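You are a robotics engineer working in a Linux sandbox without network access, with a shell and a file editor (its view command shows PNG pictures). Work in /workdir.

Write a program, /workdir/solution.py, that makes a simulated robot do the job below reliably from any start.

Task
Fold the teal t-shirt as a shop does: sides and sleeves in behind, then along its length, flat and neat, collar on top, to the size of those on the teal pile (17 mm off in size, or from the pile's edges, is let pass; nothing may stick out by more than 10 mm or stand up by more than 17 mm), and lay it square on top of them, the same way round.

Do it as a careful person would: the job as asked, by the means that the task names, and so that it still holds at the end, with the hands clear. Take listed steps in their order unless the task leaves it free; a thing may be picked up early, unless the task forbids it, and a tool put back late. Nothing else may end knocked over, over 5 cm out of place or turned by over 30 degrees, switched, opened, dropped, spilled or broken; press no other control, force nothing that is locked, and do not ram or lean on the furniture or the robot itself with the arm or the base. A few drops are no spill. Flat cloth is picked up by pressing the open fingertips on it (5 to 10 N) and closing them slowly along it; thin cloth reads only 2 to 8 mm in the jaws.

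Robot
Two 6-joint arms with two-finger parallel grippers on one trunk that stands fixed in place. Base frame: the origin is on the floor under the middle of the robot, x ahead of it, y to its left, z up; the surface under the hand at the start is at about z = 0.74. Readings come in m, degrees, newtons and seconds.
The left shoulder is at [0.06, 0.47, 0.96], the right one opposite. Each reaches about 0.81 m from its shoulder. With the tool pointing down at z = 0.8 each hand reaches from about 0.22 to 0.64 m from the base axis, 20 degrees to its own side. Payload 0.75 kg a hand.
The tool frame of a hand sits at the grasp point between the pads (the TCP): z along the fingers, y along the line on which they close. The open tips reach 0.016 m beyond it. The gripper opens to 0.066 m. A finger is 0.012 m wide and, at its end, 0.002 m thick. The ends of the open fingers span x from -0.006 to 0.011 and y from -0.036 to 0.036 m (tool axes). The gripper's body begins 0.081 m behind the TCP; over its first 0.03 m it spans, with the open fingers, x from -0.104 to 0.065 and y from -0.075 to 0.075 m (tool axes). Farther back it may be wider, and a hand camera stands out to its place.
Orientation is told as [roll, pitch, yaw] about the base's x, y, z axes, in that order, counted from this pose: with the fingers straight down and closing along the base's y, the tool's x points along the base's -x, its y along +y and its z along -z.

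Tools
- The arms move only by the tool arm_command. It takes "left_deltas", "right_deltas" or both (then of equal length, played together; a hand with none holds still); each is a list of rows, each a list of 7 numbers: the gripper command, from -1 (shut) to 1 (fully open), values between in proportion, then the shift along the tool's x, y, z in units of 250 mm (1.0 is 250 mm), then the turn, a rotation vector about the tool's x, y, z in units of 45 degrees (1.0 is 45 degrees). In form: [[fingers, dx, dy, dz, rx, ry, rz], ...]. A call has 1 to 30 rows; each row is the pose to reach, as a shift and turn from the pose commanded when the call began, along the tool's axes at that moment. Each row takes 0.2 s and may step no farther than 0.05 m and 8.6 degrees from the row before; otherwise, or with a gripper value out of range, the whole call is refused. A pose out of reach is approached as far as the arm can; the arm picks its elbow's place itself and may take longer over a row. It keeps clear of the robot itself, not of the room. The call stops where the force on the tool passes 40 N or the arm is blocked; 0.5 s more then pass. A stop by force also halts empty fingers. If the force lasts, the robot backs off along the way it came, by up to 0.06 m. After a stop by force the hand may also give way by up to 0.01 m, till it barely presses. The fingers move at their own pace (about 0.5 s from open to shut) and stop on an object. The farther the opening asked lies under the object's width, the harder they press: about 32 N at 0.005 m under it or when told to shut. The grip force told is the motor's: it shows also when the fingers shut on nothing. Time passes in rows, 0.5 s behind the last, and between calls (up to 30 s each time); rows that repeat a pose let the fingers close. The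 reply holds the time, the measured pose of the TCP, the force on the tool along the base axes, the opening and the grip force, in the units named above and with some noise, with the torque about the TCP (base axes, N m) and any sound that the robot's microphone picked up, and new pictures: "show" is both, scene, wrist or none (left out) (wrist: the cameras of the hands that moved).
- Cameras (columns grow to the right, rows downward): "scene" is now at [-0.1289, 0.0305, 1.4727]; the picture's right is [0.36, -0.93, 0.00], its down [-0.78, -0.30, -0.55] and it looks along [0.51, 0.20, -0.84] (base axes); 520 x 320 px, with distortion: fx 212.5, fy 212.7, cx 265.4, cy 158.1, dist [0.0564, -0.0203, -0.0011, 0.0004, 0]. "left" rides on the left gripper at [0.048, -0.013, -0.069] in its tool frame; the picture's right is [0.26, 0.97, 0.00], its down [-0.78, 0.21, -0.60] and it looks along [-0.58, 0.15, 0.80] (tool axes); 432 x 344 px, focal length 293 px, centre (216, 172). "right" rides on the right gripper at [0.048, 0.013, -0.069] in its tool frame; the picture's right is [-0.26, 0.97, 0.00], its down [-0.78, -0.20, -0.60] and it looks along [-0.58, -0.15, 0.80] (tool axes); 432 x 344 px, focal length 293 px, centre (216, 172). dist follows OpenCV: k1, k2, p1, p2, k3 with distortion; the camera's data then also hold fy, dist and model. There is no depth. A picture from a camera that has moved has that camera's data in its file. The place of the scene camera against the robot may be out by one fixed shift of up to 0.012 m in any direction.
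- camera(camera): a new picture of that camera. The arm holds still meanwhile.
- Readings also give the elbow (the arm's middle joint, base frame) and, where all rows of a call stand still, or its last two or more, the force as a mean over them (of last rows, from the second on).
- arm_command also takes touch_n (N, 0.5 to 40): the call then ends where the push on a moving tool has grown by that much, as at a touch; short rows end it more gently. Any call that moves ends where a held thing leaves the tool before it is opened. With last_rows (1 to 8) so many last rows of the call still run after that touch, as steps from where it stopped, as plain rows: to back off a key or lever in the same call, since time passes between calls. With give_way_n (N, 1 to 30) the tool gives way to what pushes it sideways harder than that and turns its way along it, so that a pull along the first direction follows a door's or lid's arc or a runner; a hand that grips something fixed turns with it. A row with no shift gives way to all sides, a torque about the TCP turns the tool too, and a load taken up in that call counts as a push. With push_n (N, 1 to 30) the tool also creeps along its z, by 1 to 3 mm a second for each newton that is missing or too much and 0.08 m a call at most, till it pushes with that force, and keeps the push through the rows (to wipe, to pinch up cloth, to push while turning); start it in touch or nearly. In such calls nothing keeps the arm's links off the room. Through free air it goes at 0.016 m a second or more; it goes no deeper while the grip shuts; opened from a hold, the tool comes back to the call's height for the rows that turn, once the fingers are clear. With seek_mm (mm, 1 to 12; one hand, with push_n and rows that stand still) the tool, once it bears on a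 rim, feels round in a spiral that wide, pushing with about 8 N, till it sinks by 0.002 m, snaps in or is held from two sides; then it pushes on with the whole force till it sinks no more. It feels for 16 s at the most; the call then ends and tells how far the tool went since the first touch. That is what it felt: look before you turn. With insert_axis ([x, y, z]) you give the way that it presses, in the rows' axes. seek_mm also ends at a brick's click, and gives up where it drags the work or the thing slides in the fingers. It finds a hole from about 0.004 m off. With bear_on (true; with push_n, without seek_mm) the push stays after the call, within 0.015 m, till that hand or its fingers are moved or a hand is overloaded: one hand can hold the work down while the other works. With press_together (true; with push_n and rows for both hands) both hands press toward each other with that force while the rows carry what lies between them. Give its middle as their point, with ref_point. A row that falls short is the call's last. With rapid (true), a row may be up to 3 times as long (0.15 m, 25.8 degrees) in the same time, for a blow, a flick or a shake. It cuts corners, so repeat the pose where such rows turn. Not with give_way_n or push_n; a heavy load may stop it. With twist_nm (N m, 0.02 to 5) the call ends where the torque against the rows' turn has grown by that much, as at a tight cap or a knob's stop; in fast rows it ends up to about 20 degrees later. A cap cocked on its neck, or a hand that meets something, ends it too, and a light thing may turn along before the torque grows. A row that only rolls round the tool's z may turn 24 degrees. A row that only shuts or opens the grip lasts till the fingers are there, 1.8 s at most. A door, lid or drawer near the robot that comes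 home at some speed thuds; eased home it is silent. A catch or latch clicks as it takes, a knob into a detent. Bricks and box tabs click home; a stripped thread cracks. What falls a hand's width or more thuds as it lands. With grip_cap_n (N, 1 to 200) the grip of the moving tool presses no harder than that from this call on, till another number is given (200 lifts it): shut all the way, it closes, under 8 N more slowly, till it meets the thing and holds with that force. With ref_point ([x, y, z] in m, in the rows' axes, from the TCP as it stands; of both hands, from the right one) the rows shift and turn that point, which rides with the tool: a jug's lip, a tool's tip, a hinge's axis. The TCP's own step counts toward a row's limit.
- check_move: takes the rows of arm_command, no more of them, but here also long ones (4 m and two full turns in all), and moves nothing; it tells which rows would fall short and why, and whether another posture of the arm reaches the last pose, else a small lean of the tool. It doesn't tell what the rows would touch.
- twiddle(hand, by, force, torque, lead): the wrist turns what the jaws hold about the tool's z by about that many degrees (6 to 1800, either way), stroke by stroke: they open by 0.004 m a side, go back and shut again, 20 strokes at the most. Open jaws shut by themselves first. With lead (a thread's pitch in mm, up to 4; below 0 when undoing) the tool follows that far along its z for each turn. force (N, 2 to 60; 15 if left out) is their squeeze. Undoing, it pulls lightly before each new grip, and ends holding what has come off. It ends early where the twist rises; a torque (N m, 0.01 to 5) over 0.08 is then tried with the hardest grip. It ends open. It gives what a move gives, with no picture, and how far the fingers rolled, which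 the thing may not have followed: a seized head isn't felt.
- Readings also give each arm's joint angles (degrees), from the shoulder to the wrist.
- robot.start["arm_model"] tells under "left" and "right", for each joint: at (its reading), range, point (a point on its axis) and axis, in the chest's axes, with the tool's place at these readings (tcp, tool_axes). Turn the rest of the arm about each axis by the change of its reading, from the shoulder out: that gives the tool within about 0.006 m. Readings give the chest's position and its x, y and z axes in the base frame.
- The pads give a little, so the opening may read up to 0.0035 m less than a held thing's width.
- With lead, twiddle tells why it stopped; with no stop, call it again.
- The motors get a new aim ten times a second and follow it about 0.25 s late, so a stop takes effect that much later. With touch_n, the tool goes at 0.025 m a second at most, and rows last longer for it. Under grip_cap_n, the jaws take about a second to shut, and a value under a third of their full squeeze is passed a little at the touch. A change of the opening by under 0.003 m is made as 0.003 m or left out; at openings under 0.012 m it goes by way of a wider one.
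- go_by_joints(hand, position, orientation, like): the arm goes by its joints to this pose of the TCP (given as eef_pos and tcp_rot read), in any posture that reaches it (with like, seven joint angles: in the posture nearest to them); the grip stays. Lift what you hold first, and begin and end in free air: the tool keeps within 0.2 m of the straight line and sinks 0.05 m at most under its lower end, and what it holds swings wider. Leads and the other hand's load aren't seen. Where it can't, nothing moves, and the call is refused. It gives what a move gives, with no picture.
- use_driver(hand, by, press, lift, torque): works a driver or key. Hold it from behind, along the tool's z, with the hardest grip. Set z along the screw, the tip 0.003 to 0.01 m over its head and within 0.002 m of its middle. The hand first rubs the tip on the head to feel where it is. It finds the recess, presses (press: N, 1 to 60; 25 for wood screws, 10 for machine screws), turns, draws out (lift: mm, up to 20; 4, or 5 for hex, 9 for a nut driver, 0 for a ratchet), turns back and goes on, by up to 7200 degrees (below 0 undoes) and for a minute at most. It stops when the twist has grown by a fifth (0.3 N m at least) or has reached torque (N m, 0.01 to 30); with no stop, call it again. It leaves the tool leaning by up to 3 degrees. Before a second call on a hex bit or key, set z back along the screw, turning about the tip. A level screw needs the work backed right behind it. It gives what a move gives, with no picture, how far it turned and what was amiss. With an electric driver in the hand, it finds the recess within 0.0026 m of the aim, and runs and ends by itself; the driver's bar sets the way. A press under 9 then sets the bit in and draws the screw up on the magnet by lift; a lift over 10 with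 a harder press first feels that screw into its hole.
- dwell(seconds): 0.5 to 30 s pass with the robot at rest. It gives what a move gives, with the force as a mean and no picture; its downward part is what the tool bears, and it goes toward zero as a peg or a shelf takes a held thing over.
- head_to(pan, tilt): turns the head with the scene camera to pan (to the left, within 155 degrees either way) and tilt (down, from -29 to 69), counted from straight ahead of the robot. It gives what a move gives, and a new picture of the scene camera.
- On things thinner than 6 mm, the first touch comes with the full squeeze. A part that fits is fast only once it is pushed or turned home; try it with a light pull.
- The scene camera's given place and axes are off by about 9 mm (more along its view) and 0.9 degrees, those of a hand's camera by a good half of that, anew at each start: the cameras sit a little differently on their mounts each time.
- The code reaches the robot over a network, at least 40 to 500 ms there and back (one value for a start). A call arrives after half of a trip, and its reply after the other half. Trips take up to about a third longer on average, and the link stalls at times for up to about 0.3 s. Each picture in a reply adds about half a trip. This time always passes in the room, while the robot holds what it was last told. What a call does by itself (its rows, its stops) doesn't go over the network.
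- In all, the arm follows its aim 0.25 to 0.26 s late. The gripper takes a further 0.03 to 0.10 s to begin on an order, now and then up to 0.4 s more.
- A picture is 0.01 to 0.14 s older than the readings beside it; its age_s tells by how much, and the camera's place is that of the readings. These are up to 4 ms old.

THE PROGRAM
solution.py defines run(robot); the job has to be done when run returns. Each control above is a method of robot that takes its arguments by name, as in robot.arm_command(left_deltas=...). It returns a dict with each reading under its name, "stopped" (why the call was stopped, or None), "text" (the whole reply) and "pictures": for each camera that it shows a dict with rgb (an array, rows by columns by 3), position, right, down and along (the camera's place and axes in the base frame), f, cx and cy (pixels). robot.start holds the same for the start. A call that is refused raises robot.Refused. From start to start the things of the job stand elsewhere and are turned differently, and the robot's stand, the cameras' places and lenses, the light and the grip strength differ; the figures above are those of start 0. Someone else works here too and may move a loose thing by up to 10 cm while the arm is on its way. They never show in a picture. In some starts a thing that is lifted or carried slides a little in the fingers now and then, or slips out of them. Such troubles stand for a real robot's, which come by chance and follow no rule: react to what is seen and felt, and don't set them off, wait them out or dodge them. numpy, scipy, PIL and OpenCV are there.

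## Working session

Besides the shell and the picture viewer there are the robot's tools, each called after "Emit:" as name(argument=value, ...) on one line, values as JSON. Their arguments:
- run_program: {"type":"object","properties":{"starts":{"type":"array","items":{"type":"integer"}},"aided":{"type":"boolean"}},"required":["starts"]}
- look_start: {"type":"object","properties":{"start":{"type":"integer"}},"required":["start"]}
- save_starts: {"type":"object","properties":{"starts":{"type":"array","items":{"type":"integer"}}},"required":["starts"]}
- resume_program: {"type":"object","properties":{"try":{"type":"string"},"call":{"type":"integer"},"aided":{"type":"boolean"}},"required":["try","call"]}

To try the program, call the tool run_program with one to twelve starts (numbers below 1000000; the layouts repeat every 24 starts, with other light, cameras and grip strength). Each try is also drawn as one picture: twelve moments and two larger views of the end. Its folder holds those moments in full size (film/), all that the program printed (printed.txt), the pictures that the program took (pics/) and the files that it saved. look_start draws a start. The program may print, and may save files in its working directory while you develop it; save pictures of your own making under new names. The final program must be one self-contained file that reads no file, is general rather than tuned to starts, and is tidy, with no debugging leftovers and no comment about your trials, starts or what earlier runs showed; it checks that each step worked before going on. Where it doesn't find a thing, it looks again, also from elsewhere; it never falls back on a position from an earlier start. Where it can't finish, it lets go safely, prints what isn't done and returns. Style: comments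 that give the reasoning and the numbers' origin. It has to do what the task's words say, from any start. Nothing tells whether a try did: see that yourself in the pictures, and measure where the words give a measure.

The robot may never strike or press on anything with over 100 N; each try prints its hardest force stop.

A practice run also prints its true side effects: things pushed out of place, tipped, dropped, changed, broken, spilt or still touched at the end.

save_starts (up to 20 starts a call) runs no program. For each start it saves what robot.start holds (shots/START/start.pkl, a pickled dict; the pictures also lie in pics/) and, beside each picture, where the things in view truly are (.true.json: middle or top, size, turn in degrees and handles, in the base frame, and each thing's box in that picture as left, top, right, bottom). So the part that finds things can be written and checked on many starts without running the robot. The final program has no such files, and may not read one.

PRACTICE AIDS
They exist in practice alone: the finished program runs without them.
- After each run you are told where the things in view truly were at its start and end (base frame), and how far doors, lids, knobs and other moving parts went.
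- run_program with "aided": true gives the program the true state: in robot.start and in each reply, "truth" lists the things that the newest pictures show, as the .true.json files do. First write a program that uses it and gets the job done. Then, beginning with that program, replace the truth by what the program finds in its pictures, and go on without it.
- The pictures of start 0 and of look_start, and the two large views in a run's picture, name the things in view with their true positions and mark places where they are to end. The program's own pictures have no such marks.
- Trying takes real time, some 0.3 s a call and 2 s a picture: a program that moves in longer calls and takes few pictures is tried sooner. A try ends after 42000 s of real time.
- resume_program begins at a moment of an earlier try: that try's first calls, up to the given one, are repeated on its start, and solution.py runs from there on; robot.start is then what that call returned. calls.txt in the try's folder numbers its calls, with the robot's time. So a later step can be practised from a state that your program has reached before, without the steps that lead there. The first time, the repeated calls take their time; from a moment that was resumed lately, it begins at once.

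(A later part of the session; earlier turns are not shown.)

```bash
cd /workdir && sed -n 1,440p src/c_job.py
```

```text
# ---------------------------------------------------------------- places and sizes

# The goods' sizes: a shirt of the pile, the pile of three, and the loose shirt when it lies flat.
PILE_WIDTH, PILE_LENGTH, PILE_HEIGHT = 0.189, 0.229, 0.062
HALF_BODY, SHIRT_LENGTH = 0.1625, 0.44
# The folds, each at the cuffs and at the hem. They are round, and relax by some 20 mm in all when the
# shirt is turned over. The strip tapers, so that its hem half will lie hidden under its collar half.
NEAR_FOLD = 0.09, 0.082         # from the shirt's middle
STRIP = 0.157, 0.14             # from the near fold to the far one
HEM_SHORT = 0.016               # the hem ends this far short of the collar's tips
# Where the hands let go, from the pile's near end (along, across, turn): the crease bulges 33 mm
# behind the fingertips, and the shirt, which is thicker at one side, settles a little to the right.
LAY = 0.033, 0.003, 1.5
NEAREST = 0.222                 # low, upright fingers meet the robot's body at x = 0.21
CLEAR = 0.045                   # twice what the fingertips may lie from where they are read and seen
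HEAD = -15, 47                  # pan and tilt that take in all that the arms reach
TABLE_GRID = grid_round((0.56, -0.2), (0.36, 0.65), 0.002)
# The right hand's camera in its tool frame, from the robot's description.
RIGHT_CAMERA = np.array([0.048, 0.013, -0.069])
RIGHT_CAMERA_AXES = np.array([[-0.26, 0.97, 0.0], [-0.78, -0.2, -0.6], [-0.58, -0.15, 0.8]])

# A corner to pinch: where the scene camera sees it, the direction in which it is the outermost bit,
# the way from it to the middle of the grip, the direction of the outer finger, how the hand stands,
# its opening, the height of the outline, the most that the jaws may read, and the corner's shape.
Corner = namedtuple('Corner', 'place outward inset outer yaw pitch roll opening height thickest shape',
                    defaults=[0.0, 0.0, 0.04, 0.004, 0.02, 'pointed'])


class Frame(namedtuple('Frame', 'origin along')):
    """A level frame; `across` points to the left of `along`."""

    @property
    def across(self):
        return left_of(self.along)

    def at(self, along, across):
        return self.origin + along * self.along + across * self.across

    def of(self, points):
        return (np.asarray(points)[..., :2] - self.origin) @ np.column_stack([self.along, self.across])

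    def turn_to(self, other):
        return wrap(heading(other.along) - heading(self.along))

    def way_to(self, other):
        """What `moved` takes to arrive at the other frame."""
        return (*self.of(other.origin), self.turn_to(other))

    def near(self, other, distance, degrees):
        return np.linalg.norm(self.origin - other.origin) < distance and abs(self.turn_to(other)) < degrees

    def moved(self, along, across=0.0, turn=0.0):
        return Frame(self.at(along, across), direction(heading(self.along) + turn))

    def toward(self, other, share):
        return Frame(self.origin + (other.origin - self.origin) * share,
                     direction(heading(self.along) + self.turn_to(other) * share))

    def rim(self, outline, side, places):
        """How far the outline reaches to the left (side 1) or right (side -1) at these places along the frame."""
        along, across = self.of(outline).T
        return np.array([np.max(side * across[np.abs(along - place) < 0.005], initial=0.0) for place in places])


# Where the shirt is drawn to for its folds: from the collar, toward the hem.
CROSSWISE = Frame(np.array([0.388, 0.36]), direction(-92))
# Side by side where both hands reach them: the folded shirt before it is turned over, and the pile.
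STAGE = Frame(np.array([0.36, 0.1]), direction(-15))
BENCH = Frame(np.array([0.375, -0.19]), direction(0))


# ---------------------------------------------------------------- the pile

def print_frame(hills):
    """The frame of a folded shirt, toward its collar, by its print.

    On the pile's shirts the hills lie 50 mm behind the middle and 4 mm to its left. They taper toward
    the collar, and their long axis is 1.9 degrees off the shirt's width.
    """
    middle = hills.mean(0)
    up = np.linalg.svd(hills - middle, full_matrices=False)[2][1]
    along = direction(heading(up * np.sign(np.sum(((hills - middle) @ up) ** 3))) + 1.9)
    return Frame(middle, along).moved(0.05, -0.004)


def folded_shirts(view, grid, height):
    """The frame and the outline of each shirt in view that lies folded with its print on top."""
    # The print may cut an outline into pieces.
    pieces = [piece for piece in view.patches(grid, height) if area(piece) > 0.002]
    outlines = [np.concatenate([other for other in pieces if np.linalg.norm(other.mean(0) - piece.mean(0)) < 0.17])
                for piece in pieces]
    return [(print_frame(hills), outline) for outline in outlines if area(outline) > 0.015
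            for hills in white_hills(view, outline, height)]


def pile_corners(pile, margin=0.0):
    return np.array([pile.at(end * (PILE_LENGTH / 2 + margin), side * (PILE_WIDTH / 2 + margin))
                     for end in (-1, 1) for side in (-1, 1)])


class Stroke(namedtuple('Stroke', 'pile side length bend')):
    """A push of the pile with the right hand's two open fingertips.

    It goes toward side (degrees from the pile's collar) and turns the pile by bend (degrees a metre).
    """

    def frame(self, gone):
        """The pile's middle and the direction of the push, when the stroke has gone this far."""
        turn = self.bend * gone
        return self.pile.moved(0, 0, self.side + turn / 2).moved(gone, 0, turn / 2)

    def end(self):
        return self.frame(self.length).moved(0, 0, -self.side)

    def pusher(self, gone, clear=0.0):
        """To bend the pile's way, the push has to pass its middle by the curvature times its half depth squared.

        The fingers widen upward; pitched, only their tips touch. From behind the wrist has less room for that.
        """
        frame = self.frame(gone)
        depth, pitch = (PILE_WIDTH / 2, 26) if self.side else (PILE_LENGTH / 2, 18)
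        place = frame.at(-depth - clear, -depth ** 2 * math.radians(self.bend))
        return Pose(over(place, 0.011), pitched(heading(frame.along), pitch))

    def possible(self, margin):
        """Within reach, over the table (its near edge lies at x < 0.225) and clear of the robot.

        The wrist meets the robot's body at x = 0.21; that body ends at y = -0.7.
        """
        for gone, clear in (0, CLEAR), (0, 0), (self.length, 0):
            tip, axes, _ = self.pusher(gone, clear)
            span, _, bend, turn = posture('right', tip, axes)
            if min(0.625 + clear - span, tip[0] - 0.245, max(tip[0] - WRIST * axes[0, 2] - 0.21, -0.7 - tip[1]),
                   0.002 * (126 - bend), 0.002 * (172 - abs(turn))) < margin:
                return False
        return True


def way_home(pile, home, most=4, margin=0.0, bound=np.inf):
    """The best of the ways of up to so many strokes that bring the pile home: its cost and its strokes.

    The cost is the miss in metres, with 30 degrees as 4 cm, and 7 mm or more for each stroke; ways
    that cost more than bound are of no interest. The pile stays on the fingers round a bend of 400
    degrees a metre. It ends some 15 mm from where a stroke should take it, so later ones need that room.
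    """
    distance = np.linalg.norm(pile.origin - home.origin)
    best = math.hypot(distance, pile.turn_to(home) * 0.04 / 30), []
    if not most or max(0.007 * math.ceil(distance / 0.24), distance - 0.24 * most) > min(bound, best[0]):
        return best
    for side in -90, 0, 90:
        ahead = pile.moved(0, 0, side).of(home.origin)[0]
        lengths = {min(distance, longest) for longest in (0.24, 0.14, 0.07)[:most] if ahead > 0.02}
        if not margin and abs(ahead) < 0.07:
            lengths |= {0.05, 0.1}      # to turn the pile, the first stroke may also take it beyond home
        for length in sorted(lengths, reverse=True):
            for turn in 0, -13, 13, -26, 26, -39, 39:
                stroke = Stroke(pile, side, length, turn / length)
                price = 0.007 + 0.004 * (stroke.bend / 400) ** 2
                if abs(stroke.bend) < 400 and stroke.possible(margin):
                    cost, rest = way_home(stroke.end(), home, most - 1, 0.015, min(bound, best[0]) - price)
                    if cost + price < best[0]:
                        best = cost + price, [stroke, *rest]
    return best


# ---------------------------------------------------------------- the job

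class Job:
    def __init__(self, robot):
        self.robot = robot
        self.arms = Arms(robot)
        self.correction = {camera: np.zeros(6) for camera in ('scene', *HANDS)}
        self.pile = self.home = None
        self.laid = None        # once the shirt lies on the pile: the way from the frame of its print to the pile's
        self.way = []           # the stations through which the cloth was carried since it was pinched

    # ---- looking

    def view(self, camera):
        return View(self.arms.reading['pictures'][camera], self.correction[camera])

    def look_down(self, frame, height):
        """The right hand's view from straight above; from 0.4 m, a folded shirt fits between the open fingers."""
        aimed = np.column_stack([np.append(frame.along, 0), np.append(-frame.across, 0), -UP])
        axes = aimed @ Rotation.from_matrix(RIGHT_CAMERA_AXES).as_matrix()
        station = {'right': Pose(over(frame.origin, height + 0.4) - axes @ (RIGHT_CAMERA - TIP * UP), axes, OPEN)}
        self.arms.move(station, station)
        self.arms.move(self.against_trail(station), show='wrist')
        return self.view('right')

    def stand_back(self, *before, hands=HANDS):
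        """Takes the hands up and aside, where they hide neither the shirt nor the pile."""
        aside = {h: Pose(np.array([0.3, 0.45 * SIDE[h], 1.12]), pitched(-20 * SIDE[h], 25), OPEN) for h in hands}
        if self.arms.move(*before, aside, show='scene'):
            return
        for hand in hands:
            self.arms.free(hand, aside[hand])
        self.arms.move(aside, show='scene')

    def turn_head(self, pan=0, tilt=0):
        self.arms.reading = self.robot.head_to(pan=HEAD[0] + pan, tilt=HEAD[1] + tilt)
        return self.view('scene')

    def seek(self, what, find):
        """What find makes of the newest scene picture; failing that, of new ones from here and from other sides."""
        found = find(self.view('scene'))
        for pan, tilt in (0, 0), (-25, 0), (25, 5), (-45, -10), (0, 15):
            if found is not None:
                break
            found = find(self.turn_head(pan, tilt))
            self.turn_head()
        if found is None:
            raise Trouble(what + ' is not in view')
        return found

    def shirt(self, height=0.005):
        """The outline of the loose shirt: the largest teal patch beside the pile."""
        pile = np.array([over(corner, z) for corner in pile_corners(self.pile, 0.02) for z in (0, PILE_HEIGHT)])
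        return self.seek('the shirt', lambda view: next(
            (patch for patch in view.patches(TABLE_GRID, height, pile) if area(patch) > 0.008), None))

    def calibrate(self):
        """Finds how the cameras sit, by showing them the shut fingertips at places all over the table."""
        self.stand_back()
        empty = self.turn_head()
        tips, pixels, close_ups = [], [], {hand: [] for hand in HANDS}
        for places in (((0.27, 0.22), (0.27, -0.15)), ((0.42, 0.2), (0.45, -0.2)), ((0.58, 0.15), (0.6, -0.2)),
                       ((0.55, 0.03), (0.66, -0.42)), ((0.27, 0.05), (0.6, -0.6))):
            station = {h: reaching(h, over(place, 0.12), pitched(-70 * SIDE[h], 30), gap=0.0)
                       for h, place in zip(HANDS, places)}
            self.arms.move(station, station, show='both')
            for hand in HANDS:
                close_ups[hand].append(self.arms.reading['pictures'][hand])
                pixel = fingertip_pixel(self.view('scene'), empty, self.arms.pose(hand))
                if pixel is not None:
                    tips.append(visible_tip(self.arms.pose(hand)))
                    pixels.append(pixel)
        if tips:
            self.correction['scene'] = scene_correction(empty.picture, np.array(tips), np.array(pixels))
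        for hand in HANDS:
            self.correction[hand] = wrist_correction(close_ups[hand], self.arms.pose(hand))
        self.stand_back()

    def folded(self, height, near=None):
        """The frame of the folded shirt nearest to a place, or else of the one that is best centred on its print."""
        def find(view):
            found = folded_shirts(view, TABLE_GRID, height)
            misses = [np.linalg.norm(frame.origin - (outline.mean(0) if near is None else near))
                      for frame, outline in found]
            return found[np.argmin(misses)][0] if found and min(misses) < (0.05 if near is None else 0.3) else None
        return self.seek('a folded shirt with its print on top', find)

    def find_pile(self, near=None):
        """The print lies 3 mm under the pile's highest point, and 26 mm over it on the freshly folded shirt."""
        if self.laid is None:
            self.pile = self.folded(PILE_HEIGHT - 0.003, near)
        else:
            self.pile = self.folded(PILE_HEIGHT + 0.026, near).moved(*self.laid)

    def track_pile(self):
        """Looks for the pile anew; where someone else has put it meanwhile is its new place."""
        before = self.pile
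        self.find_pile(before.origin)
        if not self.pile.near(before, 0.015, 8):
            self.home = Frame(self.home.origin + self.pile.origin - before.origin,
                              direction(heading(self.home.along) + before.turn_to(self.pile)))

    def corner_close_up(self, hand, corner):
        """The corner as the hand's own camera sees it, or None."""
        window = 0.05 if corner.shape == 'rounded' else 0.035
        patches = self.view(hand).patches(grid_round(corner.place, 0.07, 0.001), corner.height)
        if corner.shape == 'rounded':
            # The pile may stand close by: only the patch that the corner belongs to counts.
            inside = tuple(corner.place - 0.03 * corner.outward)
            patches = sorted(patches, key=lambda p: cv2.pointPolygonTest(p.astype(np.float32), inside, True))[-1:]
        near = [p[np.linalg.norm(p - corner.place, axis=1) < window] for p in patches]
        if not any(len(p) for p in near):
            return None
        near = np.concatenate(near)
        if corner.shape == 'rounded':
            sides = [direction(heading(corner.outward) + turn) for turn in (-45, 45)]
            found = sum((near @ side).max() * side for side in sides)
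        else:
            # A rolled-up cuff ends bluntly: take the middle of that end.
            found = farthest(near, corner.outward, 0.008 if corner.shape == 'rolled' else 0.002)
        return found if np.linalg.norm(found - corner.place) < window - 0.004 else None

    def body_frame(self, outline):
        """The frame of the crosswise shirt, by its far side seam, with the origin at the collar; and its length."""
        hem = farthest(outline, direction(-45))
        point, normal = edge(outline, AHEAD, hem + [0, 0.11], 0.09)
        frame = Frame(point - HALF_BODY * normal, -left_of(normal))
        ends = frame.of(outline)[:, 0]
        return frame.moved(ends.min()), np.ptp(ends)

    def near_fold_frame(self):
        """The crosswise shirt's outline, and a frame in the middle of its near fold that points to the hem."""
        outline = self.shirt()
        point, normal = edge(outline, -AHEAD, (outline.min(0) + outline.max(0)) / 2, 0.18)
        return outline, Frame(point, left_of(normal))

    def rectangle(self, along, reach, height=0.006):
        """The folded shirt's frame, length and width; along is roughly its long direction."""
        outline = self.shirt(height)
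        (left, left_normal), (right, right_normal) = (edge(outline, side * left_of(along), outline.mean(0), reach)
                                                      for side in (1, -1))
        frame = Frame((left + right) / 2, -left_of(unit(left_normal - right_normal)))
        ends = frame.of(outline)[:, 0]
        return frame.moved((ends.min() + ends.max()) / 2), np.ptp(ends), (left - right) @ frame.across

    def half_folded(self):
        """Whether the shirt lies flat on its face, with a straight fold near the robot and the far sleeve out."""
        outline = self.shirt()
        frame, length = self.body_frame(outline)
        cuff = frame.of(farthest(outline, unit(frame.across - 0.35 * frame.along)))
        fold = frame.rim(outline, -1, np.arange(0.02, 0.41, 0.02))
        neckline = outline[np.linalg.norm(outline - frame.origin, axis=1) < 0.045]
        # On the flat shirt the cuff lies 0.11 m from the collar's tips and 0.245 m from the middle,
        # and the neckline dips by 11 mm; a collar that is folded over shows no dip.
        return (abs(length - SHIRT_LENGTH) < 0.02 and np.linalg.norm(cuff - (0.11, 0.245)) < 0.045
                and dent(outline, neckline) > 0.0045
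                and 0.03 < fold.min() and fold.max() < 0.115 and fold[-8:].mean() > NEAR_FOLD[1] - 0.028
                and printed_area(self.view('scene'), outline, 0.005) < 0.001)

    def strip(self):
        """The frame of the shirt with both sides folded in, from the collar toward the hem."""
        frame, length, _ = self.rectangle(direction(-90), 0.17)
        if abs(length - SHIRT_LENGTH) > 0.04 or np.ptp(frame.of(self.shirt())[:, 1]) > STRIP[0] + 0.06:
            raise Trouble('the sides do not lie folded in')
        return frame.moved(-length / 2)

    def strip_astray(self):
        """The left arm meets the robot's body when it reaches for the hem at less than x = 0.28."""
        return farthest(self.shirt(), direction(-135))[0] < 0.3 or not self.strip().near(CROSSWISE, 0.06, 8)

    def packet(self, along):
        """The frame (toward the crease) and the length of the folded shirt while it lies face down."""
        frame, length, width = self.rectangle(along, 0.08, 0.015)
        if abs(length - PILE_LENGTH) > 0.045 or abs(width - PILE_WIDTH) > 0.045:
            raise Trouble('the shirt does not lie folded')
        return frame, length

    def from_above(self, height):
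        """The frame and the outline of the pile's top shirt, as the right hand sees them from straight above."""
        for aside in 0, 0.02, -0.02:
            view = self.look_down(self.pile.moved(0, aside, -90), PILE_HEIGHT)
            self.stand_back(hands=('right',))
            for frame, outline in folded_shirts(view, grid_round(self.pile.origin, 0.18, 0.001), height):
                if frame.near(self.pile, 0.08, 20):
                    return frame, outline
        raise Trouble('the pile has no neat shirt on top')

    # ---- handling

    def pinch(self, corners, hover=0.035, via=()):
        """Pinches corners off the table, {hand: Corner}, and tells where they lay; a hand that misses aims anew."""
        arms = self.arms
        corners, places = dict(corners), {}
        self.way = []

        def grip_axes(hand, place):
            """The wrist leans outward, so that the outer finger bears on the table; each try leans anew."""
            corner = corners[hand]
            roll = corner.roll + (0, 4, -3, 7)[tried]
            return pressing(hand, over(place, 0.002), corner.yaw, corner.pitch, corner.outer, roll)

        def above(height):
            return {h: Pose(over(c.place + c.inset, height), grip_axes(h, c.place + c.inset), OPEN)
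                    for h, c in corners.items()}
        for tried in range(4):
            approach = [] if tried else [*via, above(hover + 0.04)]
            if not arms.move(*approach, above(hover + 0.007), show='wrist'):
                raise Trouble('a corner cannot be reached')
            for hand, corner in corners.items():
                places[hand] = self.corner_close_up(hand, corner)
                if places[hand] is None:
                    raise Trouble('a corner is not where it was seen')
                corners[hand] = corner._replace(place=places[hand])
            # The soft joints trail their aim by millimetres: take that out on the way down, twice.
            for height in 0.024, 0.011:
                station = {}
                for hand, corner in corners.items():
                    aim = over(corner.place + corner.inset, height) - self.trail(hand)
                    axes = grip_axes(hand, aim[:2])
                    # Pressing goes on along the fingers, by about 8 mm.
                    station[hand] = Pose(aim - np.append(0.008 * axes[:2, 2], 0), axes, corner.opening)
                if not arms.move(station):
                    raise Trouble('a corner cannot be reached')
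            # Press with 6 to 8 N, then close along the table; a hair's shift in each row keeps it to its 0.2 s.
            closing = [{h: Pose(p.tip + 0.0006 * (i % 2 == 0) * p.axes[:, 0], p.axes, share * p.gap)
                        for h, p in station.items()} for i, share in enumerate((0.6, 0.2, 0, 0, 0))]
            arms.move(*[station] * 5, *closing, push_n=min(6 + tried, 8), show='both')
            for hand, corner in list(corners.items()):
                if not arms.holds(hand) or arms.gap(hand) < 0.0008:
                    corners[hand] = corner._replace(inset=corner.inset - 0.005 * corner.outer)
                elif arms.gap(hand) > corner.thickest and tried < 2:
                    corners[hand] = corner._replace(inset=corner.inset + 0.004 * corner.outer)
                else:
                    del corners[hand]
            if not corners:
                return places
            # Opening wide on the table would drag the cloth along.
            arms.move(*({h: Pose(arms.aim[h].tip + rise * UP, arms.aim[h].axes, 0.013) for h in corners}
                        for rise in (0.01, 0.04)))
        raise Trouble('the cloth does not come into the fingers')

    def carry(self, *stations, **options):
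        """Moves with cloth in the hands and checks that it is still there."""
        self.way += [{h: self.arms.aim[h] for h in stations[0]}, *stations]
        done = self.arms.move(*stations, **options)
        if not all(self.arms.holds(hand) for hand in stations[0]):
            raise Trouble('the cloth slipped out of the fingers')
        if not done:
            raise Trouble('a move was cut short')

    def trail(self, hand):
        """How far the soft joints now trail their aim; a tenth is left, so as not to overshoot."""
        return 0.9 * (self.arms.tip(hand) - self.arms.aim[hand].tip)

    def against_trail(self, station):
        return {h: reaching(h, p.tip - self.trail(h), p.axes, gap=p.gap) for h, p in station.items()}

    def let_go(self, **sweeps):
        """Opens a little, brushes each hand's pinched end flat by its sweep, and stands back."""
        self.way = []
        held = dict(self.arms.aim)

        def off(share, rise, gap=None, aside=0.0):
            shifts = {h: np.append(sweeps.get(h, np.zeros(2)) * share + [0, aside * SIDE[h]], rise) for h in held}
            return {h: reaching(h, p.tip + shifts[h], p.axes, gap=gap) for h, p in held.items()}
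        self.stand_back(off(0, 0.001, 0.012), off(0.5, 0.002, 0.025), off(1, 0.004), off(1, 0.07),
                        off(1, 0.14, aside=0.06))

    def press(self, stations, push, step, retrace=False):
        """Presses the fingertips down, slides them through the stations, and lifts them off there or at the first."""
        def raised(station, rise):
            return {h: reaching(h, p.tip + rise * UP, p.axes, gap=p.gap) for h, p in station.items()}
        first = stations[0]
        # Hands come and go at the height of the pile with the shirt on it and 5 cm more.
```

```bash
cd /workdir && sed -n 440,860p src/c_job.py
```

```text
        # Hands come and go at the height of the pile with the shirt on it and 5 cm more.
        high = max(0.09, TABLE + 0.15 - min(p.tip[2] for p in first.values()))
        done = (self.arms.move(raised(first, high), first)
                and self.arms.move(*[first] * 9, *stations[1:], stations[-1], step=step, push_n=push, show='both'))
        if retrace and done:
            way_out = [*(raised(station, 0.015) for station in stations[-2::-1]), raised(first, high)]
        else:
            way_out = [raised({h: self.arms.aim[h] for h in first}, rise) for rise in (0.03, high)]
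        self.stand_back(*way_out, hands=tuple(first))

    def slide(self, start, goal, height, push, hands=HANDS, skew=0, part=0.012):
        """Presses shut fingers on a thing and slides it from one frame to another.

        Two hands stand side by side, askew by this angle. They lean apart to clear each other, so
        pressing brings their tips together; parting them by as much keeps cloth taut.
        """
        pair = len(hands) - 1
        stations = []
        for share in np.linspace(0, 1, 6):
            frame, half = start.toward(goal, share).moved(0, 0, skew), 0.065 + part * min(1, 2.5 * share)
            stations.append({h: reaching(h, over(frame.at(0, pair * SIDE[h] * half), height),
                                         pitched(heading(frame.along)), 18 * pair, 0.0) for h in hands})
        self.press(stations, push, 0.03)

    def drag_pile(self, goal):
        """Pressed on with 10 N, the pile's loose shirts slide as one."""
        self.slide(self.pile, goal, PILE_HEIGHT + 0.012, 10, ('right',))
        self.find_pile(goal.origin)

    def push_pile(self, stroke):
        """The fingertips come down well clear of the pile and glide on the table."""
        poses = [stroke.pusher(0, CLEAR),
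                 *map(stroke.pusher, np.linspace(0, stroke.length, 2 + int(stroke.length / 0.04)))]
        self.press([{'right': reaching('right', p.tip, p.axes, gap=OPEN)} for p in poses], 4, 0.015, retrace=True)
        self.find_pile(stroke.end().origin)

    def put_down(self):
        """After a mishap: takes what is still held back the way it came, and lets go."""
        if self.way and any(self.arms.holds(hand) for hand in HANDS):
            reached = np.argmin([sum(np.linalg.norm(p.tip - self.arms.tip(h)) for h, p in station.items())
                                 for station in self.way])
            self.arms.move(*({h: reaching(h, p.tip + 0.02 * UP, p.axes) for h, p in station.items()}
                             for station in self.way[reached::-1]), step=0.035)
        self.let_go()

    def attempt(self, step, tries=3):
        """Does a step; after a mishap it puts the cloth down and begins the step again with a new look."""
        for left in reversed(range(tries)):
            try:
                self.track_pile()
                return step()
            except Trouble:
                self.put_down()
                if not left:
                    raise

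    # ---- from the heap to the first fold

    def survey(self):
        """Finds the pile, and slides it aside where it stands in the way of the hem, which will reach y = -0.22."""
        self.calibrate()
        self.find_pile()
        self.home = self.pile
        overlap = pile_corners(self.pile)[:, 1].max() + 0.22
        if overlap > 0:
            self.drag_pile(Frame(self.pile.origin - [0, overlap + 0.015], self.pile.along))

    def spread(self):
        """Lifts the heap by its outermost bits, the sleeves, shakes it out and draws it onto the table."""
        heap = self.shirt(0.01)
        corners = {}
        # The right hand bites less deep, since a corner of the hem lies 40 mm inside that sleeve's end.
        for hand, way, inset, opening in ('left', 140, 0.018, 0.055), ('right', -100, 0.014, 0.046):
            place = farthest(heap, direction(way))
            inward = unit(heap.mean(0) - place)
            corners[hand] = Corner(place, direction(way), inset * inward, -inward, bearing(hand, place),
                                   pitch=14, opening=opening)
        self.pinch(corners, hover=0.06)

        def apart(half, height, pitch=50, yaw=50, middle=(0.458, 0.0), turn=0):
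            return {h: reaching(h, over(middle + SIDE[h] * half * direction(90 + turn), height),
                                pitched(turn - SIDE[h] * yaw, pitch)) for h in HANDS}
        # Held by its cuffs, the shirt is taut at 0.216 m to each side.
        off = {h: Pose(self.arms.tip(h) + [0, 0.01 * SIDE[h], 0.09], self.arms.aim[h].axes) for h in HANDS}
        self.carry(off, apart(0.18, 0.42), apart(0.216, 0.42))
        if self.arms.tip('left')[1] - self.arms.tip('right')[1] < 2 * 0.216 - 0.02:
            raise Trouble('the hands hold more than the sleeves')
        shakes = [apart(0.206, 0.5), apart(0.186, 0.36)] * 2
        self.carry(*shakes, apart(0.206, 0.42), apart(0.216, 0.42), step=0.149, turn=25, rapid=True)
        # Aslant, so that the right cuff ends within reach of the left hand and the hem within that of the right one.
        self.carry(apart(0.214, 0.33, 58, 35, (0.66, 0.0), -15), apart(0.218, 0.055, 20, 50, (0.432, 0.06), -15),
                   apart(0.219, 0.017, 15, 50, (0.359, 0.079), -15))
        self.let_go()

    def pinch_open_side(self):
        """Takes the right cuff and hem corner of the shirt that lies spread, hem away from the robot."""
        outline = self.shirt()
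        hem, other_end = farthest(outline, direction(-52)), farthest(outline, direction(28))
        if abs(np.linalg.norm(other_end - hem) - 2 * HALF_BODY) > 0.03:
            raise Trouble('the shirt did not come open')
        leftward = unit(other_end - hem)
        ahead = -left_of(leftward)
        # The sleeve points away from a place by the armpit.
        outward = unit(farthest(outline, -leftward) - (hem - 0.22 * ahead + 0.05 * leftward))
        cuff = farthest(outline, outward)
        self.pinch({'left': Corner(cuff, outward, -0.003 * outward, outward, bearing('left', cuff), pitch=14, roll=7,
                                   opening=0.034, height=0.008, thickest=0.0045, shape='rolled'),
                    'right': Corner(hem, unit(ahead - leftward), 0.007 * leftward - 0.014 * ahead, -leftward, 20)},
                   via=[{'left': reaching('left', over((0.30, 0.0), 0.16), pitched(-60), 15),
                         'right': reaching('right', over((0.52, -0.2), 0.16), pitched(25), 15)}])
        self.carry({h: Pose(self.arms.tip(h) + 0.055 * UP, self.arms.aim[h].axes) for h in HANDS},
                   {'left': reaching('left', over((0.31, 0.03), 0.24), pitched(-66), 25),
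                    'right': reaching('right', over((0.56, -0.14), 0.18), pitched(0), 25)}, step=0.045)

    def pinch_far_side(self):
        """Takes the far cuff and hem corner of the shirt that lies crosswise, collar to the left."""
        outline, frame = self.near_fold_frame()
        along, across, yaw = frame.along, frame.across, heading(frame.along)
        to_cuff, to_hem = unit(across - 0.35 * along), unit(across + along)
        cuff, hem = farthest(outline, to_cuff), farthest(outline[frame.of(outline)[:, 0] > 0.1], to_hem)
        self.pinch({'left': Corner(cuff, to_cuff, -0.008 * to_cuff, to_cuff, yaw + 20, roll=3, opening=0.034,
                                   thickest=0.0045),
                    'right': Corner(hem, to_hem, -0.007 * across - 0.014 * along, across, yaw, roll=2)})

    def lay_crosswise(self):
        """Hangs the shirt by one side's cuff and hem corner and draws it across the table, toward the robot."""
        def hanging(x, y, height, lean, hem_lower, hem_ahead=0.0, span=0.285):
            half = math.sqrt(span ** 2 - hem_lower ** 2) / 2
            return {'left': reaching('left', over((x, y + half), height), pitched(-75), lean),
                    'right': reaching('right', over((x + hem_ahead, y - half), height - hem_lower), pitched(-60), lean)}
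        # The cuff lies 83 mm farther out than the hem, so it hangs straight with the hem that much lower.
        self.carry(hanging(0.46, 0.01, 0.4, 25, 0.083, 0.03), hanging(0.5, 0.01, 0.52, 45, 0.083), step=0.045)
        # Tilted toward the collar, it lets shoulders that still lie over the back fall open. The lower
        # cuff hangs 0.49 m below the hand, and must not touch the table until it is farthest out.
        self.carry(hanging(0.5, 0.01, 0.51, 45, 0.04), hanging(0.695, 0.02, 0.505, 70, 0.04),
                   hanging(0.7, 0.02, 0.46, 70, 0.04), step=0.042)
        self.carry(hanging(0.507, 0.015, 0.32, 25, 0.045, 0.025, 0.3), hanging(0.28, 0.01, 0.19, 0, 0.072, 0.025, 0.32),
                   step=0.04, show='scene')

    def fold_near_side(self):
        """Lays the side that still hangs from the hands over onto the shirt's back."""
        middle = (self.arms.tip('left') + self.arms.tip('right'))[:2] / 2
        point, normal = edge(self.shirt(), AHEAD, middle + [0.22, -0.06], 0.08)
        frame = Frame(point - HALF_BODY * normal, -left_of(normal))
        frame = frame.moved(frame.of(middle)[0])
        # The grips lie 20 mm inside the cloth's edges, and 0.315 m apart along the shirt.
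        (fold, hem_fold), cuff, hem = NEAR_FOLD, 0.225, 0.142
        slant = (fold - hem_fold) / 0.22

        def sides(at_cuff, at_hem, lean=0):
            """Each hand's place is given across the shirt and over the table."""
            hem_at = np.maximum(frame.at(0.1575 - slant * (at_hem[0] + hem), at_hem[0]), (NEAREST, -np.inf))
            return {'left': reaching('left', over(frame.at(-0.1575, at_cuff[0]), at_cuff[1]), pitched(-90)),
                    'right': reaching('right', over(hem_at, at_hem[1]), leaned(pitched(-80), frame.across, lean))}
        # The hem is first drawn out nearly flat: any slack in it would fold twice.
        self.carry(sides((-fold - 0.03, cuff - fold - 0.003), (-hem + 0.015, 0.04)),
                   sides((-fold - 0.015, cuff - fold), (-hem_fold - 0.005, hem - hem_fold + 0.012)),
                   sides((-fold + 0.04, 0.8 * (cuff - fold)), (-hem_fold + 0.025, hem - hem_fold), 7),
                   sides((cuff - 2 * fold, 0.016), (hem - 2 * hem_fold, 0.016), 16), step=0.03, show='both')
        self.let_go(left=0.012 * frame.across, right=0.018 * frame.across)

    def smooth(self, frame, length, goal=CROSSWISE):
        """Presses on both ends of the shirt, pulls its pleats out and brings it to where the hands reach all over."""
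        # A pull off the middle would bend the shirt. At the collar, the bare back lies between the
        # neckline, 20 mm from the tips, and the folded sleeve, 55 mm from them.
        def pressed(frame, length):
            return {'left': Pose(over(frame.at(0.036, 0.01), 0.014), pitched(-50), 0.0),
                    'right': Pose(over(frame.at(length - 0.06, 0.012), 0.014), pitched(50), 0.0)}
        # The soft arms take up 25 mm of the pull.
        self.press([pressed(frame, length), pressed(goal, SHIRT_LENGTH + 0.025)], 6, 0.015)

    def fold_first_side(self):
        """Gets from the heap to a shirt that lies crosswise on its face with its near side folded in.

        A shirt that comes to lie badly is hung up anew by its far side, which also turns it over.
        """
        crosswise = False
        for _ in range(5):
            try:
                if crosswise:
                    self.attempt(self.pinch_far_side)
                    self.carry({h: reaching(h, self.arms.tip(h) + [-0.03, 0, 0.12], self.arms.aim[h].axes)
                                for h in HANDS})
                else:
                    self.attempt(self.spread)
                    self.attempt(self.pinch_open_side, 2)
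                self.lay_crosswise()
                self.fold_near_side()
                self.smooth(*self.body_frame(self.shirt()))
                crosswise = True
                if self.half_folded():
                    return
            except Trouble:
                crosswise = False
                self.put_down()
        raise Trouble('the shirt does not come to lie flat')

    # ---- the other folds

    def fold_far_side(self):
        """Folds the far side and its sleeve in, so that a strip as wide as the pile is left."""
        frame, length = self.body_frame(self.shirt())
        if not frame.near(CROSSWISE, 0.06, 8):
            self.smooth(frame, length)
        self.pinch_far_side()
        _, frame = self.near_fold_frame()
        along, across, yaw = frame.along, frame.across, heading(frame.along)
        (cuff_along, cuff), (hem_along, hem) = (frame.of(self.arms.tip(hand)) for hand in HANDS)
        fold, hem_fold = STRIP
        cuff_end, hem_end = 2 * fold - cuff, 2 * hem_fold - hem
        # Where a fold runs aslant of the shirt, what is folded over it also shifts along the shirt.
        cuff_slant = (NEAR_FOLD[0] - NEAR_FOLD[1]) / 0.315
        hem_slant = cuff_slant + (fold - hem_fold - NEAR_FOLD[0] + NEAR_FOLD[1]) / 0.22

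        def sides(at_cuff, at_hem, turn, lean):
            """Each hand's place is given across the shirt and over the table; leaning, the fingers lay it flat."""
            left = over(frame.at(cuff_along - cuff_slant * (cuff - at_cuff[0]), at_cuff[0]), at_cuff[1])
            right = over(frame.at(hem_along - hem_slant * (hem - at_hem[0]), at_hem[0]), at_hem[1])
            return {'left': reaching('left', left, leaned(pitched(yaw + turn), -across, min(lean, 12))),
                    'right': reaching('right', right, leaned(pitched(yaw + lean / 2), -across, lean))}
        self.carry(sides((cuff - 0.04, 0.055), (hem - 0.012, 0.035), 15, 0),
                   sides((hem_fold + 0.01, 0.11), (hem_fold + 0.005, 0.072), 0, 0),
                   sides((cuff_end + 0.07, 0.08), (hem_end + 0.035, 0.058), -5, 8), step=0.035)
        # The hands stop short and go on by what the strip is still too wide: a fold moves half as far as its edge.
        # They stay over the layers below, so as not to drag them. The round folds bulge by 11 mm in all.
        rest, middle = 0.025, np.arange(-0.05, 0.07, 0.02)
        for _ in range(3):
            station = sides((cuff_end + rest, 0.022), (hem_end + rest, 0.022), -6, 16)
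            self.carry(self.against_trail(station), step=0.03, show='both')
            outline = self.shirt(0.008)
            width = np.median(frame.rim(outline, 1, middle) + frame.rim(outline, -1, middle))
            excess = width - 0.011 - np.interp(0, (cuff_along, hem_along), STRIP)
            if excess < 0.003:
                break
            rest -= min(2 * excess, 0.04)
        self.let_go(left=-0.03 * unit(across + 0.3 * along), right=-0.02 * across)

    def fold_length(self):
        """Lays the hem half over the sleeves, so that they stay in when the shirt is turned over."""
        if self.strip_astray():
            self.smooth(self.strip(), SHIRT_LENGTH, CROSSWISE.moved(0, 0, 3))
        outline, strip = self.shirt(), self.strip()

        def near_edge(outline):
            """The frame of the strip's near edge at the sleeves, and the frame of its middle there."""
            middle = strip.moved(strip.of(outline)[:, 0].min() + 0.1)
            point, normal = edge(outline, -strip.across, middle.origin, 0.06)
            return Frame(point, left_of(normal)), middle
        # The hanging hem half will hide the far edge, so the near one has to tell where the middle is.
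        edge_to_middle = Frame.way_to(*near_edge(outline))
        # The left hand reaches only the near corner, and only aslant; pitched, the hands also clear each other.
        corners = {}
        for hand, pitch in zip(HANDS, (29, -10)):
            aside, yaw = -SIDE[hand] * strip.across, heading(strip.along) + 90 - 35 * SIDE[hand]
            outward = unit(strip.along + aside)
            corners[hand] = Corner(farthest(outline, outward), outward, -0.01 * (strip.along + aside),
                                   direction(yaw - 90), yaw, pitch, roll=7)
        places = self.pinch(corners, via=[{h: Pose(over(c.place + [0, 0.1 * SIDE[h]], 0.16), pitched(c.yaw, c.pitch))
                                           for h, c in corners.items()}])
        left, right = (strip.of(self.arms.tip(hand)) for hand in HANDS)
        start, (askew, half) = (left + right) / 2, (right - left) / 2
        # The hem reaches beyond the grips by their distance from it and by the 19 mm that the pinch gathered.
        end = HEM_SHORT + np.mean([strip.of(place)[0] for place in places.values()]) - start[0] + 0.019

        def hem(frame, along, height, slope, leans):
            """The grip that is nearer the hem's edge leads in the cloth's own direction, or the strip hangs askew."""
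            ahead, up = askew * direction(slope)
            return {h: reaching(h, over(frame.at(along - SIDE[h] * ahead, -SIDE[h] * (half + 0.003)),
                                        height - SIDE[h] * up),
                                leaned(pitched(corners[h].yaw, corners[h].pitch), -SIDE[h] * frame.along, lean))
                    for h, lean in zip(HANDS, leans)}
        # The hands share too little room for the whole fold, so they first draw the strip on, to y = -0.195.
        grip = strip.moved(*start)
        self.carry(hem(grip, 0.02, 0.1, 50, (8, 0)), step=0.035)
        self.carry(self.against_trail(hem(grip, grip.origin[1] + 0.195, 0.225, 75, (18, 0))), step=0.035, show='both')
        outline = self.shirt()
        collar = near_edge(outline)[0].moved(*edge_to_middle)
        # The hands stay as far off the strip's middle as they gripped it; the hem falls 3 mm outward.
        collar = collar.moved(collar.of(outline)[:, 0].min(), 0.8 * start[1] - 0.003)
        self.carry(hem(collar, end + 0.17, 0.22, 90, (12, 0)), hem(collar, end + 0.05, 0.095, 120, (4, 16)),
                   step=0.04, show='both')
        self.carry(self.against_trail(hem(collar, end, 0.032, 170, (0, 26))), step=0.03, show='both')
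        self.let_go(left=-0.03 * collar.along, right=-0.03 * collar.along)

    # ---- onto the pile

    def stage(self):
        """Turns the folded shirt's collar end toward the robot; it lags the fingers by a twelfth of the turn."""
        shirt = self.packet(direction(-90))[0]
        for _ in range(3):
            lag = shirt.turn_to(STAGE) / 12
            self.slide(shirt, STAGE.moved(0, 0, lag), 0.03, 4, skew=min(40, 6 * lag))
            shirt = self.packet(STAGE.along)[0]
            if shirt.near(STAGE, 0.03, 10):
                return
        raise Trouble('the folded shirt does not slide')

    def true_up(self):
        """Pushes the pile's top shirt back where it has slipped off those below it to the left."""
        pieces = self.view('scene').patches(grid_round(self.pile.origin, 0.25, 0.002), 2 / 3 * PILE_HEIGHT)
        slip = np.median(self.pile.rim(np.vstack([self.pile.origin, *pieces]), -1, (-0.05, 0, 0.05))) - PILE_WIDTH / 2
        # A neat pile reads up to 15 mm; the shirts' round edges make a slip look 15 mm less than it is.
        stroke = Stroke(self.pile, -90, slip + 0.025, 0)
        if slip > 0.022 and stroke.possible(0):
            self.push_pile(stroke)

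    def fetch_pile(self):
        """Slides the pile onto the bench: one hand brings it within reach of both, and both turn it."""
        self.track_pile()
        for _ in range(14):
            way = BENCH.origin - self.pile.origin
            if way[1] > 0.03:
                # Short legs: even if the top shirt came along alone, its middle would stay over the others.
                leg = unit(way) * min(np.linalg.norm(way) + 0.01, 0.08)
                self.drag_pile(Frame(self.pile.origin + leg, self.pile.along))
            else:
                # The soft arms take up about 7 degrees of a turn.
                goal = BENCH.moved(0, 0, np.clip(2 * self.pile.turn_to(BENCH), -7, 7))
                self.slide(self.pile, goal, PILE_HEIGHT + 0.02, 6, part=0.006)
                self.find_pile(goal.origin)
            self.true_up()
            if self.pile.near(BENCH, 0.025, 8):
                return
        if not self.pile.near(BENCH, 0.045, 15):
            raise Trouble('the pile does not slide')

    def turn_onto_pile(self):
        """Takes the folded shirt by both ends of its crease, lets it hang and lays it face up on the pile."""
        shirt, length = self.packet(STAGE.along)

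        def holding(frame, along, half, height, lean=0):
            yaw = heading(frame.along)
            return {h: reaching(h, over(frame.at(along, half * SIDE[h]), height),
                                leaned(pitched(yaw + (90 - lean / 2) * SIDE[h], -14), -frame.along, lean))
                    for h in HANDS}
        self.pinch({h: Corner(shirt.at(length / 2 - 0.008, 0.09 * SIDE[h]), unit(SIDE[h] * shirt.across + shirt.along),
                              -0.008 * shirt.along - 0.02 * SIDE[h] * shirt.across, shirt.along,
                              heading(shirt.along) + 90 * SIDE[h], pitch=-14, roll=4, opening=0.045, height=0.015,
                              shape='rounded') for h in HANDS},
                   hover=0.075, via=[holding(shirt, 0.1, 0.1, 0.2)])
        left, right = (self.arms.tip(hand)[:2] for hand in HANDS)
        start, half = Frame((left + right) / 2, -left_of(unit(left - right))), np.linalg.norm(left - right) / 2
        # How far the grips seem off the shirt's middle is partly the camera's error: make up for 60 % of it.
        goal = self.pile.moved(-PILE_LENGTH / 2, 0.6 * shirt.of(start.origin)[1]).moved(*LAY)

        def at(along, height, lean=0):
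            return holding(goal, along, half + 0.002, PILE_HEIGHT + height, lean)
        # The collar end touches down at the pile's far end, and the rest is lowered toward the robot.
        self.carry(holding(start, 0, half, 0.08), holding(start, 0.01, half + 0.002, 0.3), at(0.225, 0.255),
                   at(0.21, 0.21, 4), at(0.16, 0.15, 8), at(0.06, 0.08, 12), step=0.045, show='both')
        self.carry(self.against_trail(at(0, 0.024, 15)), step=0.025, show='both')
        self.let_go(left=-0.02 * goal.along, right=-0.02 * goal.along)

    def pat(self):
        """Presses the air out from under the shirt's thickest places: the shoulders, the sleeves and the crease."""
        def above(place, height):
            tip = over(self.pile.at(*place), PILE_HEIGHT + height)
            return {'right': reaching('right', tip, pitched(heading(self.pile.along)), gap=OPEN)}
        rows = (0.095, 0.022), (0.06, -0.04), (0.02, 0.03), (-0.035, -0.04), (-0.092, 0.04)
        places = [(along, side * across) for along, across in rows for side in (1, -1)]
        self.arms.move(above(places[0], 0.1))
        for place in places:
            self.arms.move(*(above(place, height) for height in (0.06, 0.008, 0.008, 0.07)), step=0.035)
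        self.stand_back(hands=('right',))

    def lay_on_pile(self):
        """Lays the shirt on, and checks from above that it keeps within 17 mm of the pile's edges."""
        # From this far the hand's camera is off by centimetres, but by the same in each look.
        seen = self.pile.way_to(self.from_above(PILE_HEIGHT)[0])
        self.attempt(self.turn_onto_pile, 2)
        self.pat()
        self.laid = self.folded(PILE_HEIGHT + 0.026, self.pile.origin).way_to(self.pile)
        outline = self.pile.moved(*seen).of(self.from_above(PILE_HEIGHT + 0.013)[1])
        if np.max(np.abs(outline) - (PILE_LENGTH / 2, PILE_WIDTH / 2)) > 0.017:
            raise Trouble('the shirt does not lie square on the pile')

    def return_pile(self):
        """Pushes the pile back by its lowest shirt: pressing on top would slide the folded shirt off.

        It may end 5 cm and 30 degrees from its place; the aim is half of that.
        """
        for _ in range(9):
            strokes = [] if self.pile.near(self.home, 0.025, 15) else way_home(self.pile, self.home)[1]
            if not strokes:
                break
            self.push_pile(strokes[0])
        if not self.pile.near(self.home, 0.04, 25):
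            raise Trouble('the pile is not back in its place')

    def give_up(self):
        """Lets go of the shirt and leaves the pile in its place."""
        self.put_down()
        if self.home is not None:
            self.track_pile()
            self.return_pile()


def run(robot):
    job = Job(robot)
    steps = [('finding the pile', job.survey),
             ('folding the first side in', job.fold_first_side),
             ('folding the second side in', lambda: job.attempt(job.fold_far_side, 2)),
             ('folding the shirt along its length', lambda: job.attempt(job.fold_length, 2)),
             ('turning the folded shirt', job.stage),
             ('fetching the pile', job.fetch_pile),
             ('laying the shirt square on the pile', job.lay_on_pile),
             ('putting the pile back', job.return_pile)]
    # An outline that has no shape to speak of ends in an error of numpy's or OpenCV's.
    mishaps = Trouble, robot.Refused, ValueError, cv2.error
    try:
        while steps:
            steps[0][1]()
            del steps[0]
        print('Done: the shirt lies folded on the pile.')
    except mishaps as trouble:
        print(f'Stopped, since {trouble}. Not done: {", ".join(name for name, _ in steps[:-1] or steps)}.')
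        try:
            job.give_up()
        except mishaps as trouble:
            print(f'The pile may not be in its place, since {trouble}.')
```

```bash
cd /workdir && cat src/z_dev.py && cat build.sh && cat exp/p8.py && cat exp/p5.py && ls exp tools && cat tools/core.py
```

```text
# ======================= development harness (not part of the final program)
import inspect, pickle, time, os
LOGF = open('log.txt', 'w')
def say(*a): print(*[np.round(x, 4).tolist() if isinstance(x, np.ndarray) else x for x in a], file=LOGF, flush=True)
def things(r):
    t = r.get('truth'); return (t['things'] if isinstance(t, dict) else t) or []
def true_shirt(r):
    t = [x for x in things(r) if x['name'] == 'teal t-shirt']; return t[0] if t else None
def variant(batch):
    for k in range(100):
        try: os.close(os.open(f'/tmp/variant_{batch}_{k}', os.O_CREAT | os.O_EXCL)); return k
        except FileExistsError: pass
class Tap:
    def __init__(s, robot):
        s.r = robot; s.start = robot.start; s.Refused = robot.Refused; s.t0 = time.time(); s.log = [('start', dict(robot.start), None)]; s.notes = []
    def __getattr__(s, name):
        def call(**kw):
            f = inspect.currentframe().f_back; names = []; arms = None
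            while f and f.f_code.co_name not in ('run', 'core_run'):
                if f.f_code.co_name == 'move': arms = f.f_locals.get('self'); rows = f.f_locals['rows']; last = f.f_locals['last']
                elif not f.f_code.co_name.startswith(('<', 'wrapped')): names.append(f.f_code.co_name)
                f = f.f_back
            r = getattr(s.r, name)(**kw)
            hs = [h for h in HANDS if h + '_deltas' in kw]
            tag = '.'.join(names[::-1]) + ('!' if 'push_n' in kw else '') + ' ' + ('both' if len(hs) == 2 else hs[0] if hs else name)
            s.log.append((tag, dict(r), {h: tuple(rows[h][last]) for h in hs} if arms else None))
            say(f"[{len(s.log)-1}] {tag} t={r.get('time_s')} real={time.time()-s.t0:.0f}", r.get('stopped') or '', [l for l in r['text'].split('\n') if 'reach' in l or 'sound' in l] or '')
            for h in hs:
                R = tool_axes(r[h + '_tcp_rot']); tip = np.array(r[h + '_eef_pos']) + TIP * R[:, 2]
                m = min(slack(h, p.tip, p.axes) for p in rows[h][1:])
                say('    ', h, 'tip', tip, r[h + '_tcp_rot'], 'err', np.round(1000 * (tip - rows[h][last].tip)).astype(int), 'F', r[h + '_contact_force'], 'gap', r[h + '_finger_gap'], f'!!slack {m:.3f}' if m < -0.002 else '', f"!!j7 {r[h+'_joint angles'][6]}" if abs(r[h+'_joint angles'][6])>168 else '')
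            t = true_shirt(r)
            if t: say('     shirt', t['own_corners'], t['neck'], t['top_z'])
            return r
        return call
    def save(s): pickle.dump(s.log, open('log.pkl', 'wb'))

import glob
def resumed(robot,run):
    for d in glob.glob(f'/workdir/runs/{run}_start*'):
        if f"t={robot.start['time_s']} " not in open(d+'/log.txt').read(): continue
        for i,(t,r,c) in enumerate(pickle.load(open(d+'/log.pkl','rb'))):
            if r['time_s']==robot.start['time_s'] and np.allclose(r['left_eef_pos'],robot.start['left_eef_pos'],atol=0.0006) and np.allclose(r['right_eef_pos'],robot.start['right_eef_pos'],atol=0.0006):
                j=Job(robot); j.correction,p=pickle.load(open(d+'/state.pkl','rb')); j.pile=Frame(*p)
                pickle.dump((j.correction,tuple(j.pile)),open('state.pkl','wb'))
                if c: j.arms.aim.update({h:Pose(*p) for h,p in c.items()})
                j.arms.reading=r
                return j,int(d.split('start')[-1]),t
def tell(j,tag=''):
    r=j.arms.reading; T=true_shirt(r); p=[x for x in things(r) if x['name'].startswith('fold') and x['centre'][2]>0.785]
    if T and p:
        f=Frame(np.array(p[0]['centre'][:2]),direction(p[0]['yaw']+90)); c=np.array(T['corners'])
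        say('TELL',tag,p[0]['centre'],p[0]['yaw'],np.round(1000*np.c_[f.of(c),c[:,2]-0.802]).astype(int).tolist(),T['top_z'])
def slabs(j,tag):
    S=sorted([x for x in things(j.arms.reading) if x['name'].startswith('fold')],key=lambda x:-x['centre'][2])
    say('SLABS',tag,[(x['centre'][0],x['centre'][1],x['yaw']+90) for x in S])
def scan(j,place,height=0.02,back=True):
    axes = pitched(bearing('right', place) - 150, -37)
    camera = axes @ np.array([0.048, 0.013, -0.069 - TIP]); side=np.append(axes[:2,1],0)
    for k in (-1,1):
        st={'right': Pose(over(place, height + 0.33) - camera+0.04*k*side+0.03*np.append(unit(axes[:2,0]),0)*-1, axes, OPEN)}
        j.arms.move(st,st,st,show='wrist')
    if back: j.stand_back()
def _spy(name):
    f=getattr(Job,name)
    def wrapped(self,*a,**k):
        r=f(self,*a,**k); say('  >',name,*[x for x in a if isinstance(x,str)],*([a[1].place] if name=='corner_close_up' else []),'->',short(r)); return r
    setattr(Job,name,wrapped)
def short(r):
    if isinstance(r,Frame): return f"F({r.origin[0]:.3f},{r.origin[1]:.3f},{heading(r.along):.1f})"
    if isinstance(r,tuple): return ' '.join(short(x) for x in r)
    return str(np.round(r,4)) if isinstance(r,(float,np.ndarray)) else str(r)
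for n in ('corner_close_up','rectangle','body_frame','folded','half_folded'): _spy(n)
def _mishap(self,*a): Exception.__init__(self,*a); say('MISHAP',inspect.currentframe().f_back.f_code.co_name,*a)
Trouble.__init__=_mishap
def _after(name,g):
    f=getattr(Job,name)
    def wrapped(self,*a,**k):
        r=f(self,*a,**k); g(self); return r
    setattr(Job,name,wrapped)
def _keep(j): pickle.dump((j.correction,tuple(j.pile)),open('state.pkl','wb')); pickle.dump(tuple(j.home),open('home.pkl','wb')); say('HOME',short(j.home)); slabs(j,'start')
_after('survey',_keep)
_after('fetch_pile',lambda j:slabs(j,'fetched'))
_after('turn_onto_pile',lambda j:tell(j,'laid'))
_after('pat',lambda j:tell(j,'patted'))
_after('return_pile',lambda j:(slabs(j,'home'),tell(j,'end')))
_way=way_home
def way_home(pile,home,most=4,margin=0.0,bound=np.inf):
    r=_way(pile,home,most,margin,bound)
    if not margin: say('PLAN',short(pile),round(r[0],3),[(s.side,round(s.length,3),round(s.bend*s.length),short(s.end())) for s in r[1]])
    return r
whole=run
def run(robot):
    t=Tap(robot)
    try: job(t)
    except Trouble as e: say('TROUBLE',e); print('TROUBLE',e)
    finally: t.save()
#!/bin/bash
cd /workdir; cat src/a_base.py src/b_vision.py src/c_job.py src/z_dev.py exp/$1.py > solution.py; python3 -m py_compile solution.py && python3 -m pyflakes solution.py 2>/dev/null | grep -v "unused\|multiple" ; rm -f /tmp/variant_$1_*
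def _peek(f,h):
    def g(j): j.look_down(f,h); j.stand_back()
    return g
_after('stage',_peek(STAGE,0.02))
def job(robot):
    v=variant('p8')%2; say('variant',v)
    if v: Job.strip_astray=lambda s: True
    whole(robot)
def _peek(f,h):
    def g(j): j.look_down(f,h); j.stand_back()
    return g
_after('fold_far_side',_peek(Frame(np.array([0.37,0.12]),direction(0)),0.0))
_after('stage',_peek(STAGE,0.02))
def job(robot):
    say('variant 0'); whole(robot)
exp:
c1.py
c2.py
e1.py
e2.py
e3.py
e4.py
e5.py
e6.py
e7.py
e8.py
e9.py
f1.py
f2.py
f3.py
f4.py
g1.py
g2.py
h1.py
h2.py
h3.py
h4.py
k1.py
k2.py
k3.py
lib0.py
lib1.py
lib2.py
m1.py
n1.py
n2.py
n3.py
n4.py
n5.py
p1.py
p2.py
p3.py
p4.py
p5.py
p6.py
p7.py
p8.py
params.txt
q1.py
q2.py
q3.py
q4.py
q5.py
r1.py
r2.py
s1.py
t1.py
t2.py
t3.py
u1.py

tools:
a1.py
b1.py
b2.py
b3.py
core.py
crop.py
cuffs.py
dry.py
dry2.py
dry3.py
dry4.py
dry5.py
dry6.py
dry7.py
dry8.py
lg.sh
lint.py
mc.py
miss.py
mont.py
pics.py
pilefit.py
pinches.py
seq.py
snaps.py
stereo.py
t1.py
t2.py
t3.py
t4.py
t5.py
t6.py
t7.py
t8.py
t9.py
top.py
u1.py
u2.py
u3.py
u4.py
v1.py
vw.py
w1.py
w2.py
x1.py
x2.py
x3.py
x4.py
x5.py
y1.py
y2.py
y3.py
y4.py
y5.py
y6.py
y7.py
z1.py
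z2.py
z3.py
z4.py
z5.py
z6.py
z7.py
zoom.py
import glob,pickle,numpy as np,cv2,sys
sys.path.insert(0,'/workdir/tools')
from mont import mont
for f in sorted(glob.glob('/workdir/src/[a-y]_*.py')): exec(compile(open(f).read(),f,'exec'))
def logs(run,starts=None):
    for d in sorted(glob.glob(f'/workdir/runs/{run}_start*'),key=lambda d:int(d.split('start')[-1])):
        s=int(d.split('start')[-1])
        if starts and s not in starts: continue
        try: yield s,pickle.load(open(d+'/log.pkl','rb'))
        except FileNotFoundError: pass
def things(r):
    t = r.get('truth'); return (t['things'] if isinstance(t, dict) else t) or []
def true_shirt(r):
    t = [x for x in things(r) if x['name'] == 'teal t-shirt']; return t[0] if t else None
def true_pile(L):
    for _,r,_ in L:
        for x in things(r):
            if x['name'].startswith('folded') and x['centre'][2]>0.785: return x
def pose_of(r,h):
    R=tool_axes(r[h+'_tcp_rot']); return Pose(np.array(r[h+'_eef_pos'])+TIP*R[:,2],R)
np.set_printoptions(precision=4,suppress=True,linewidth=200)
```

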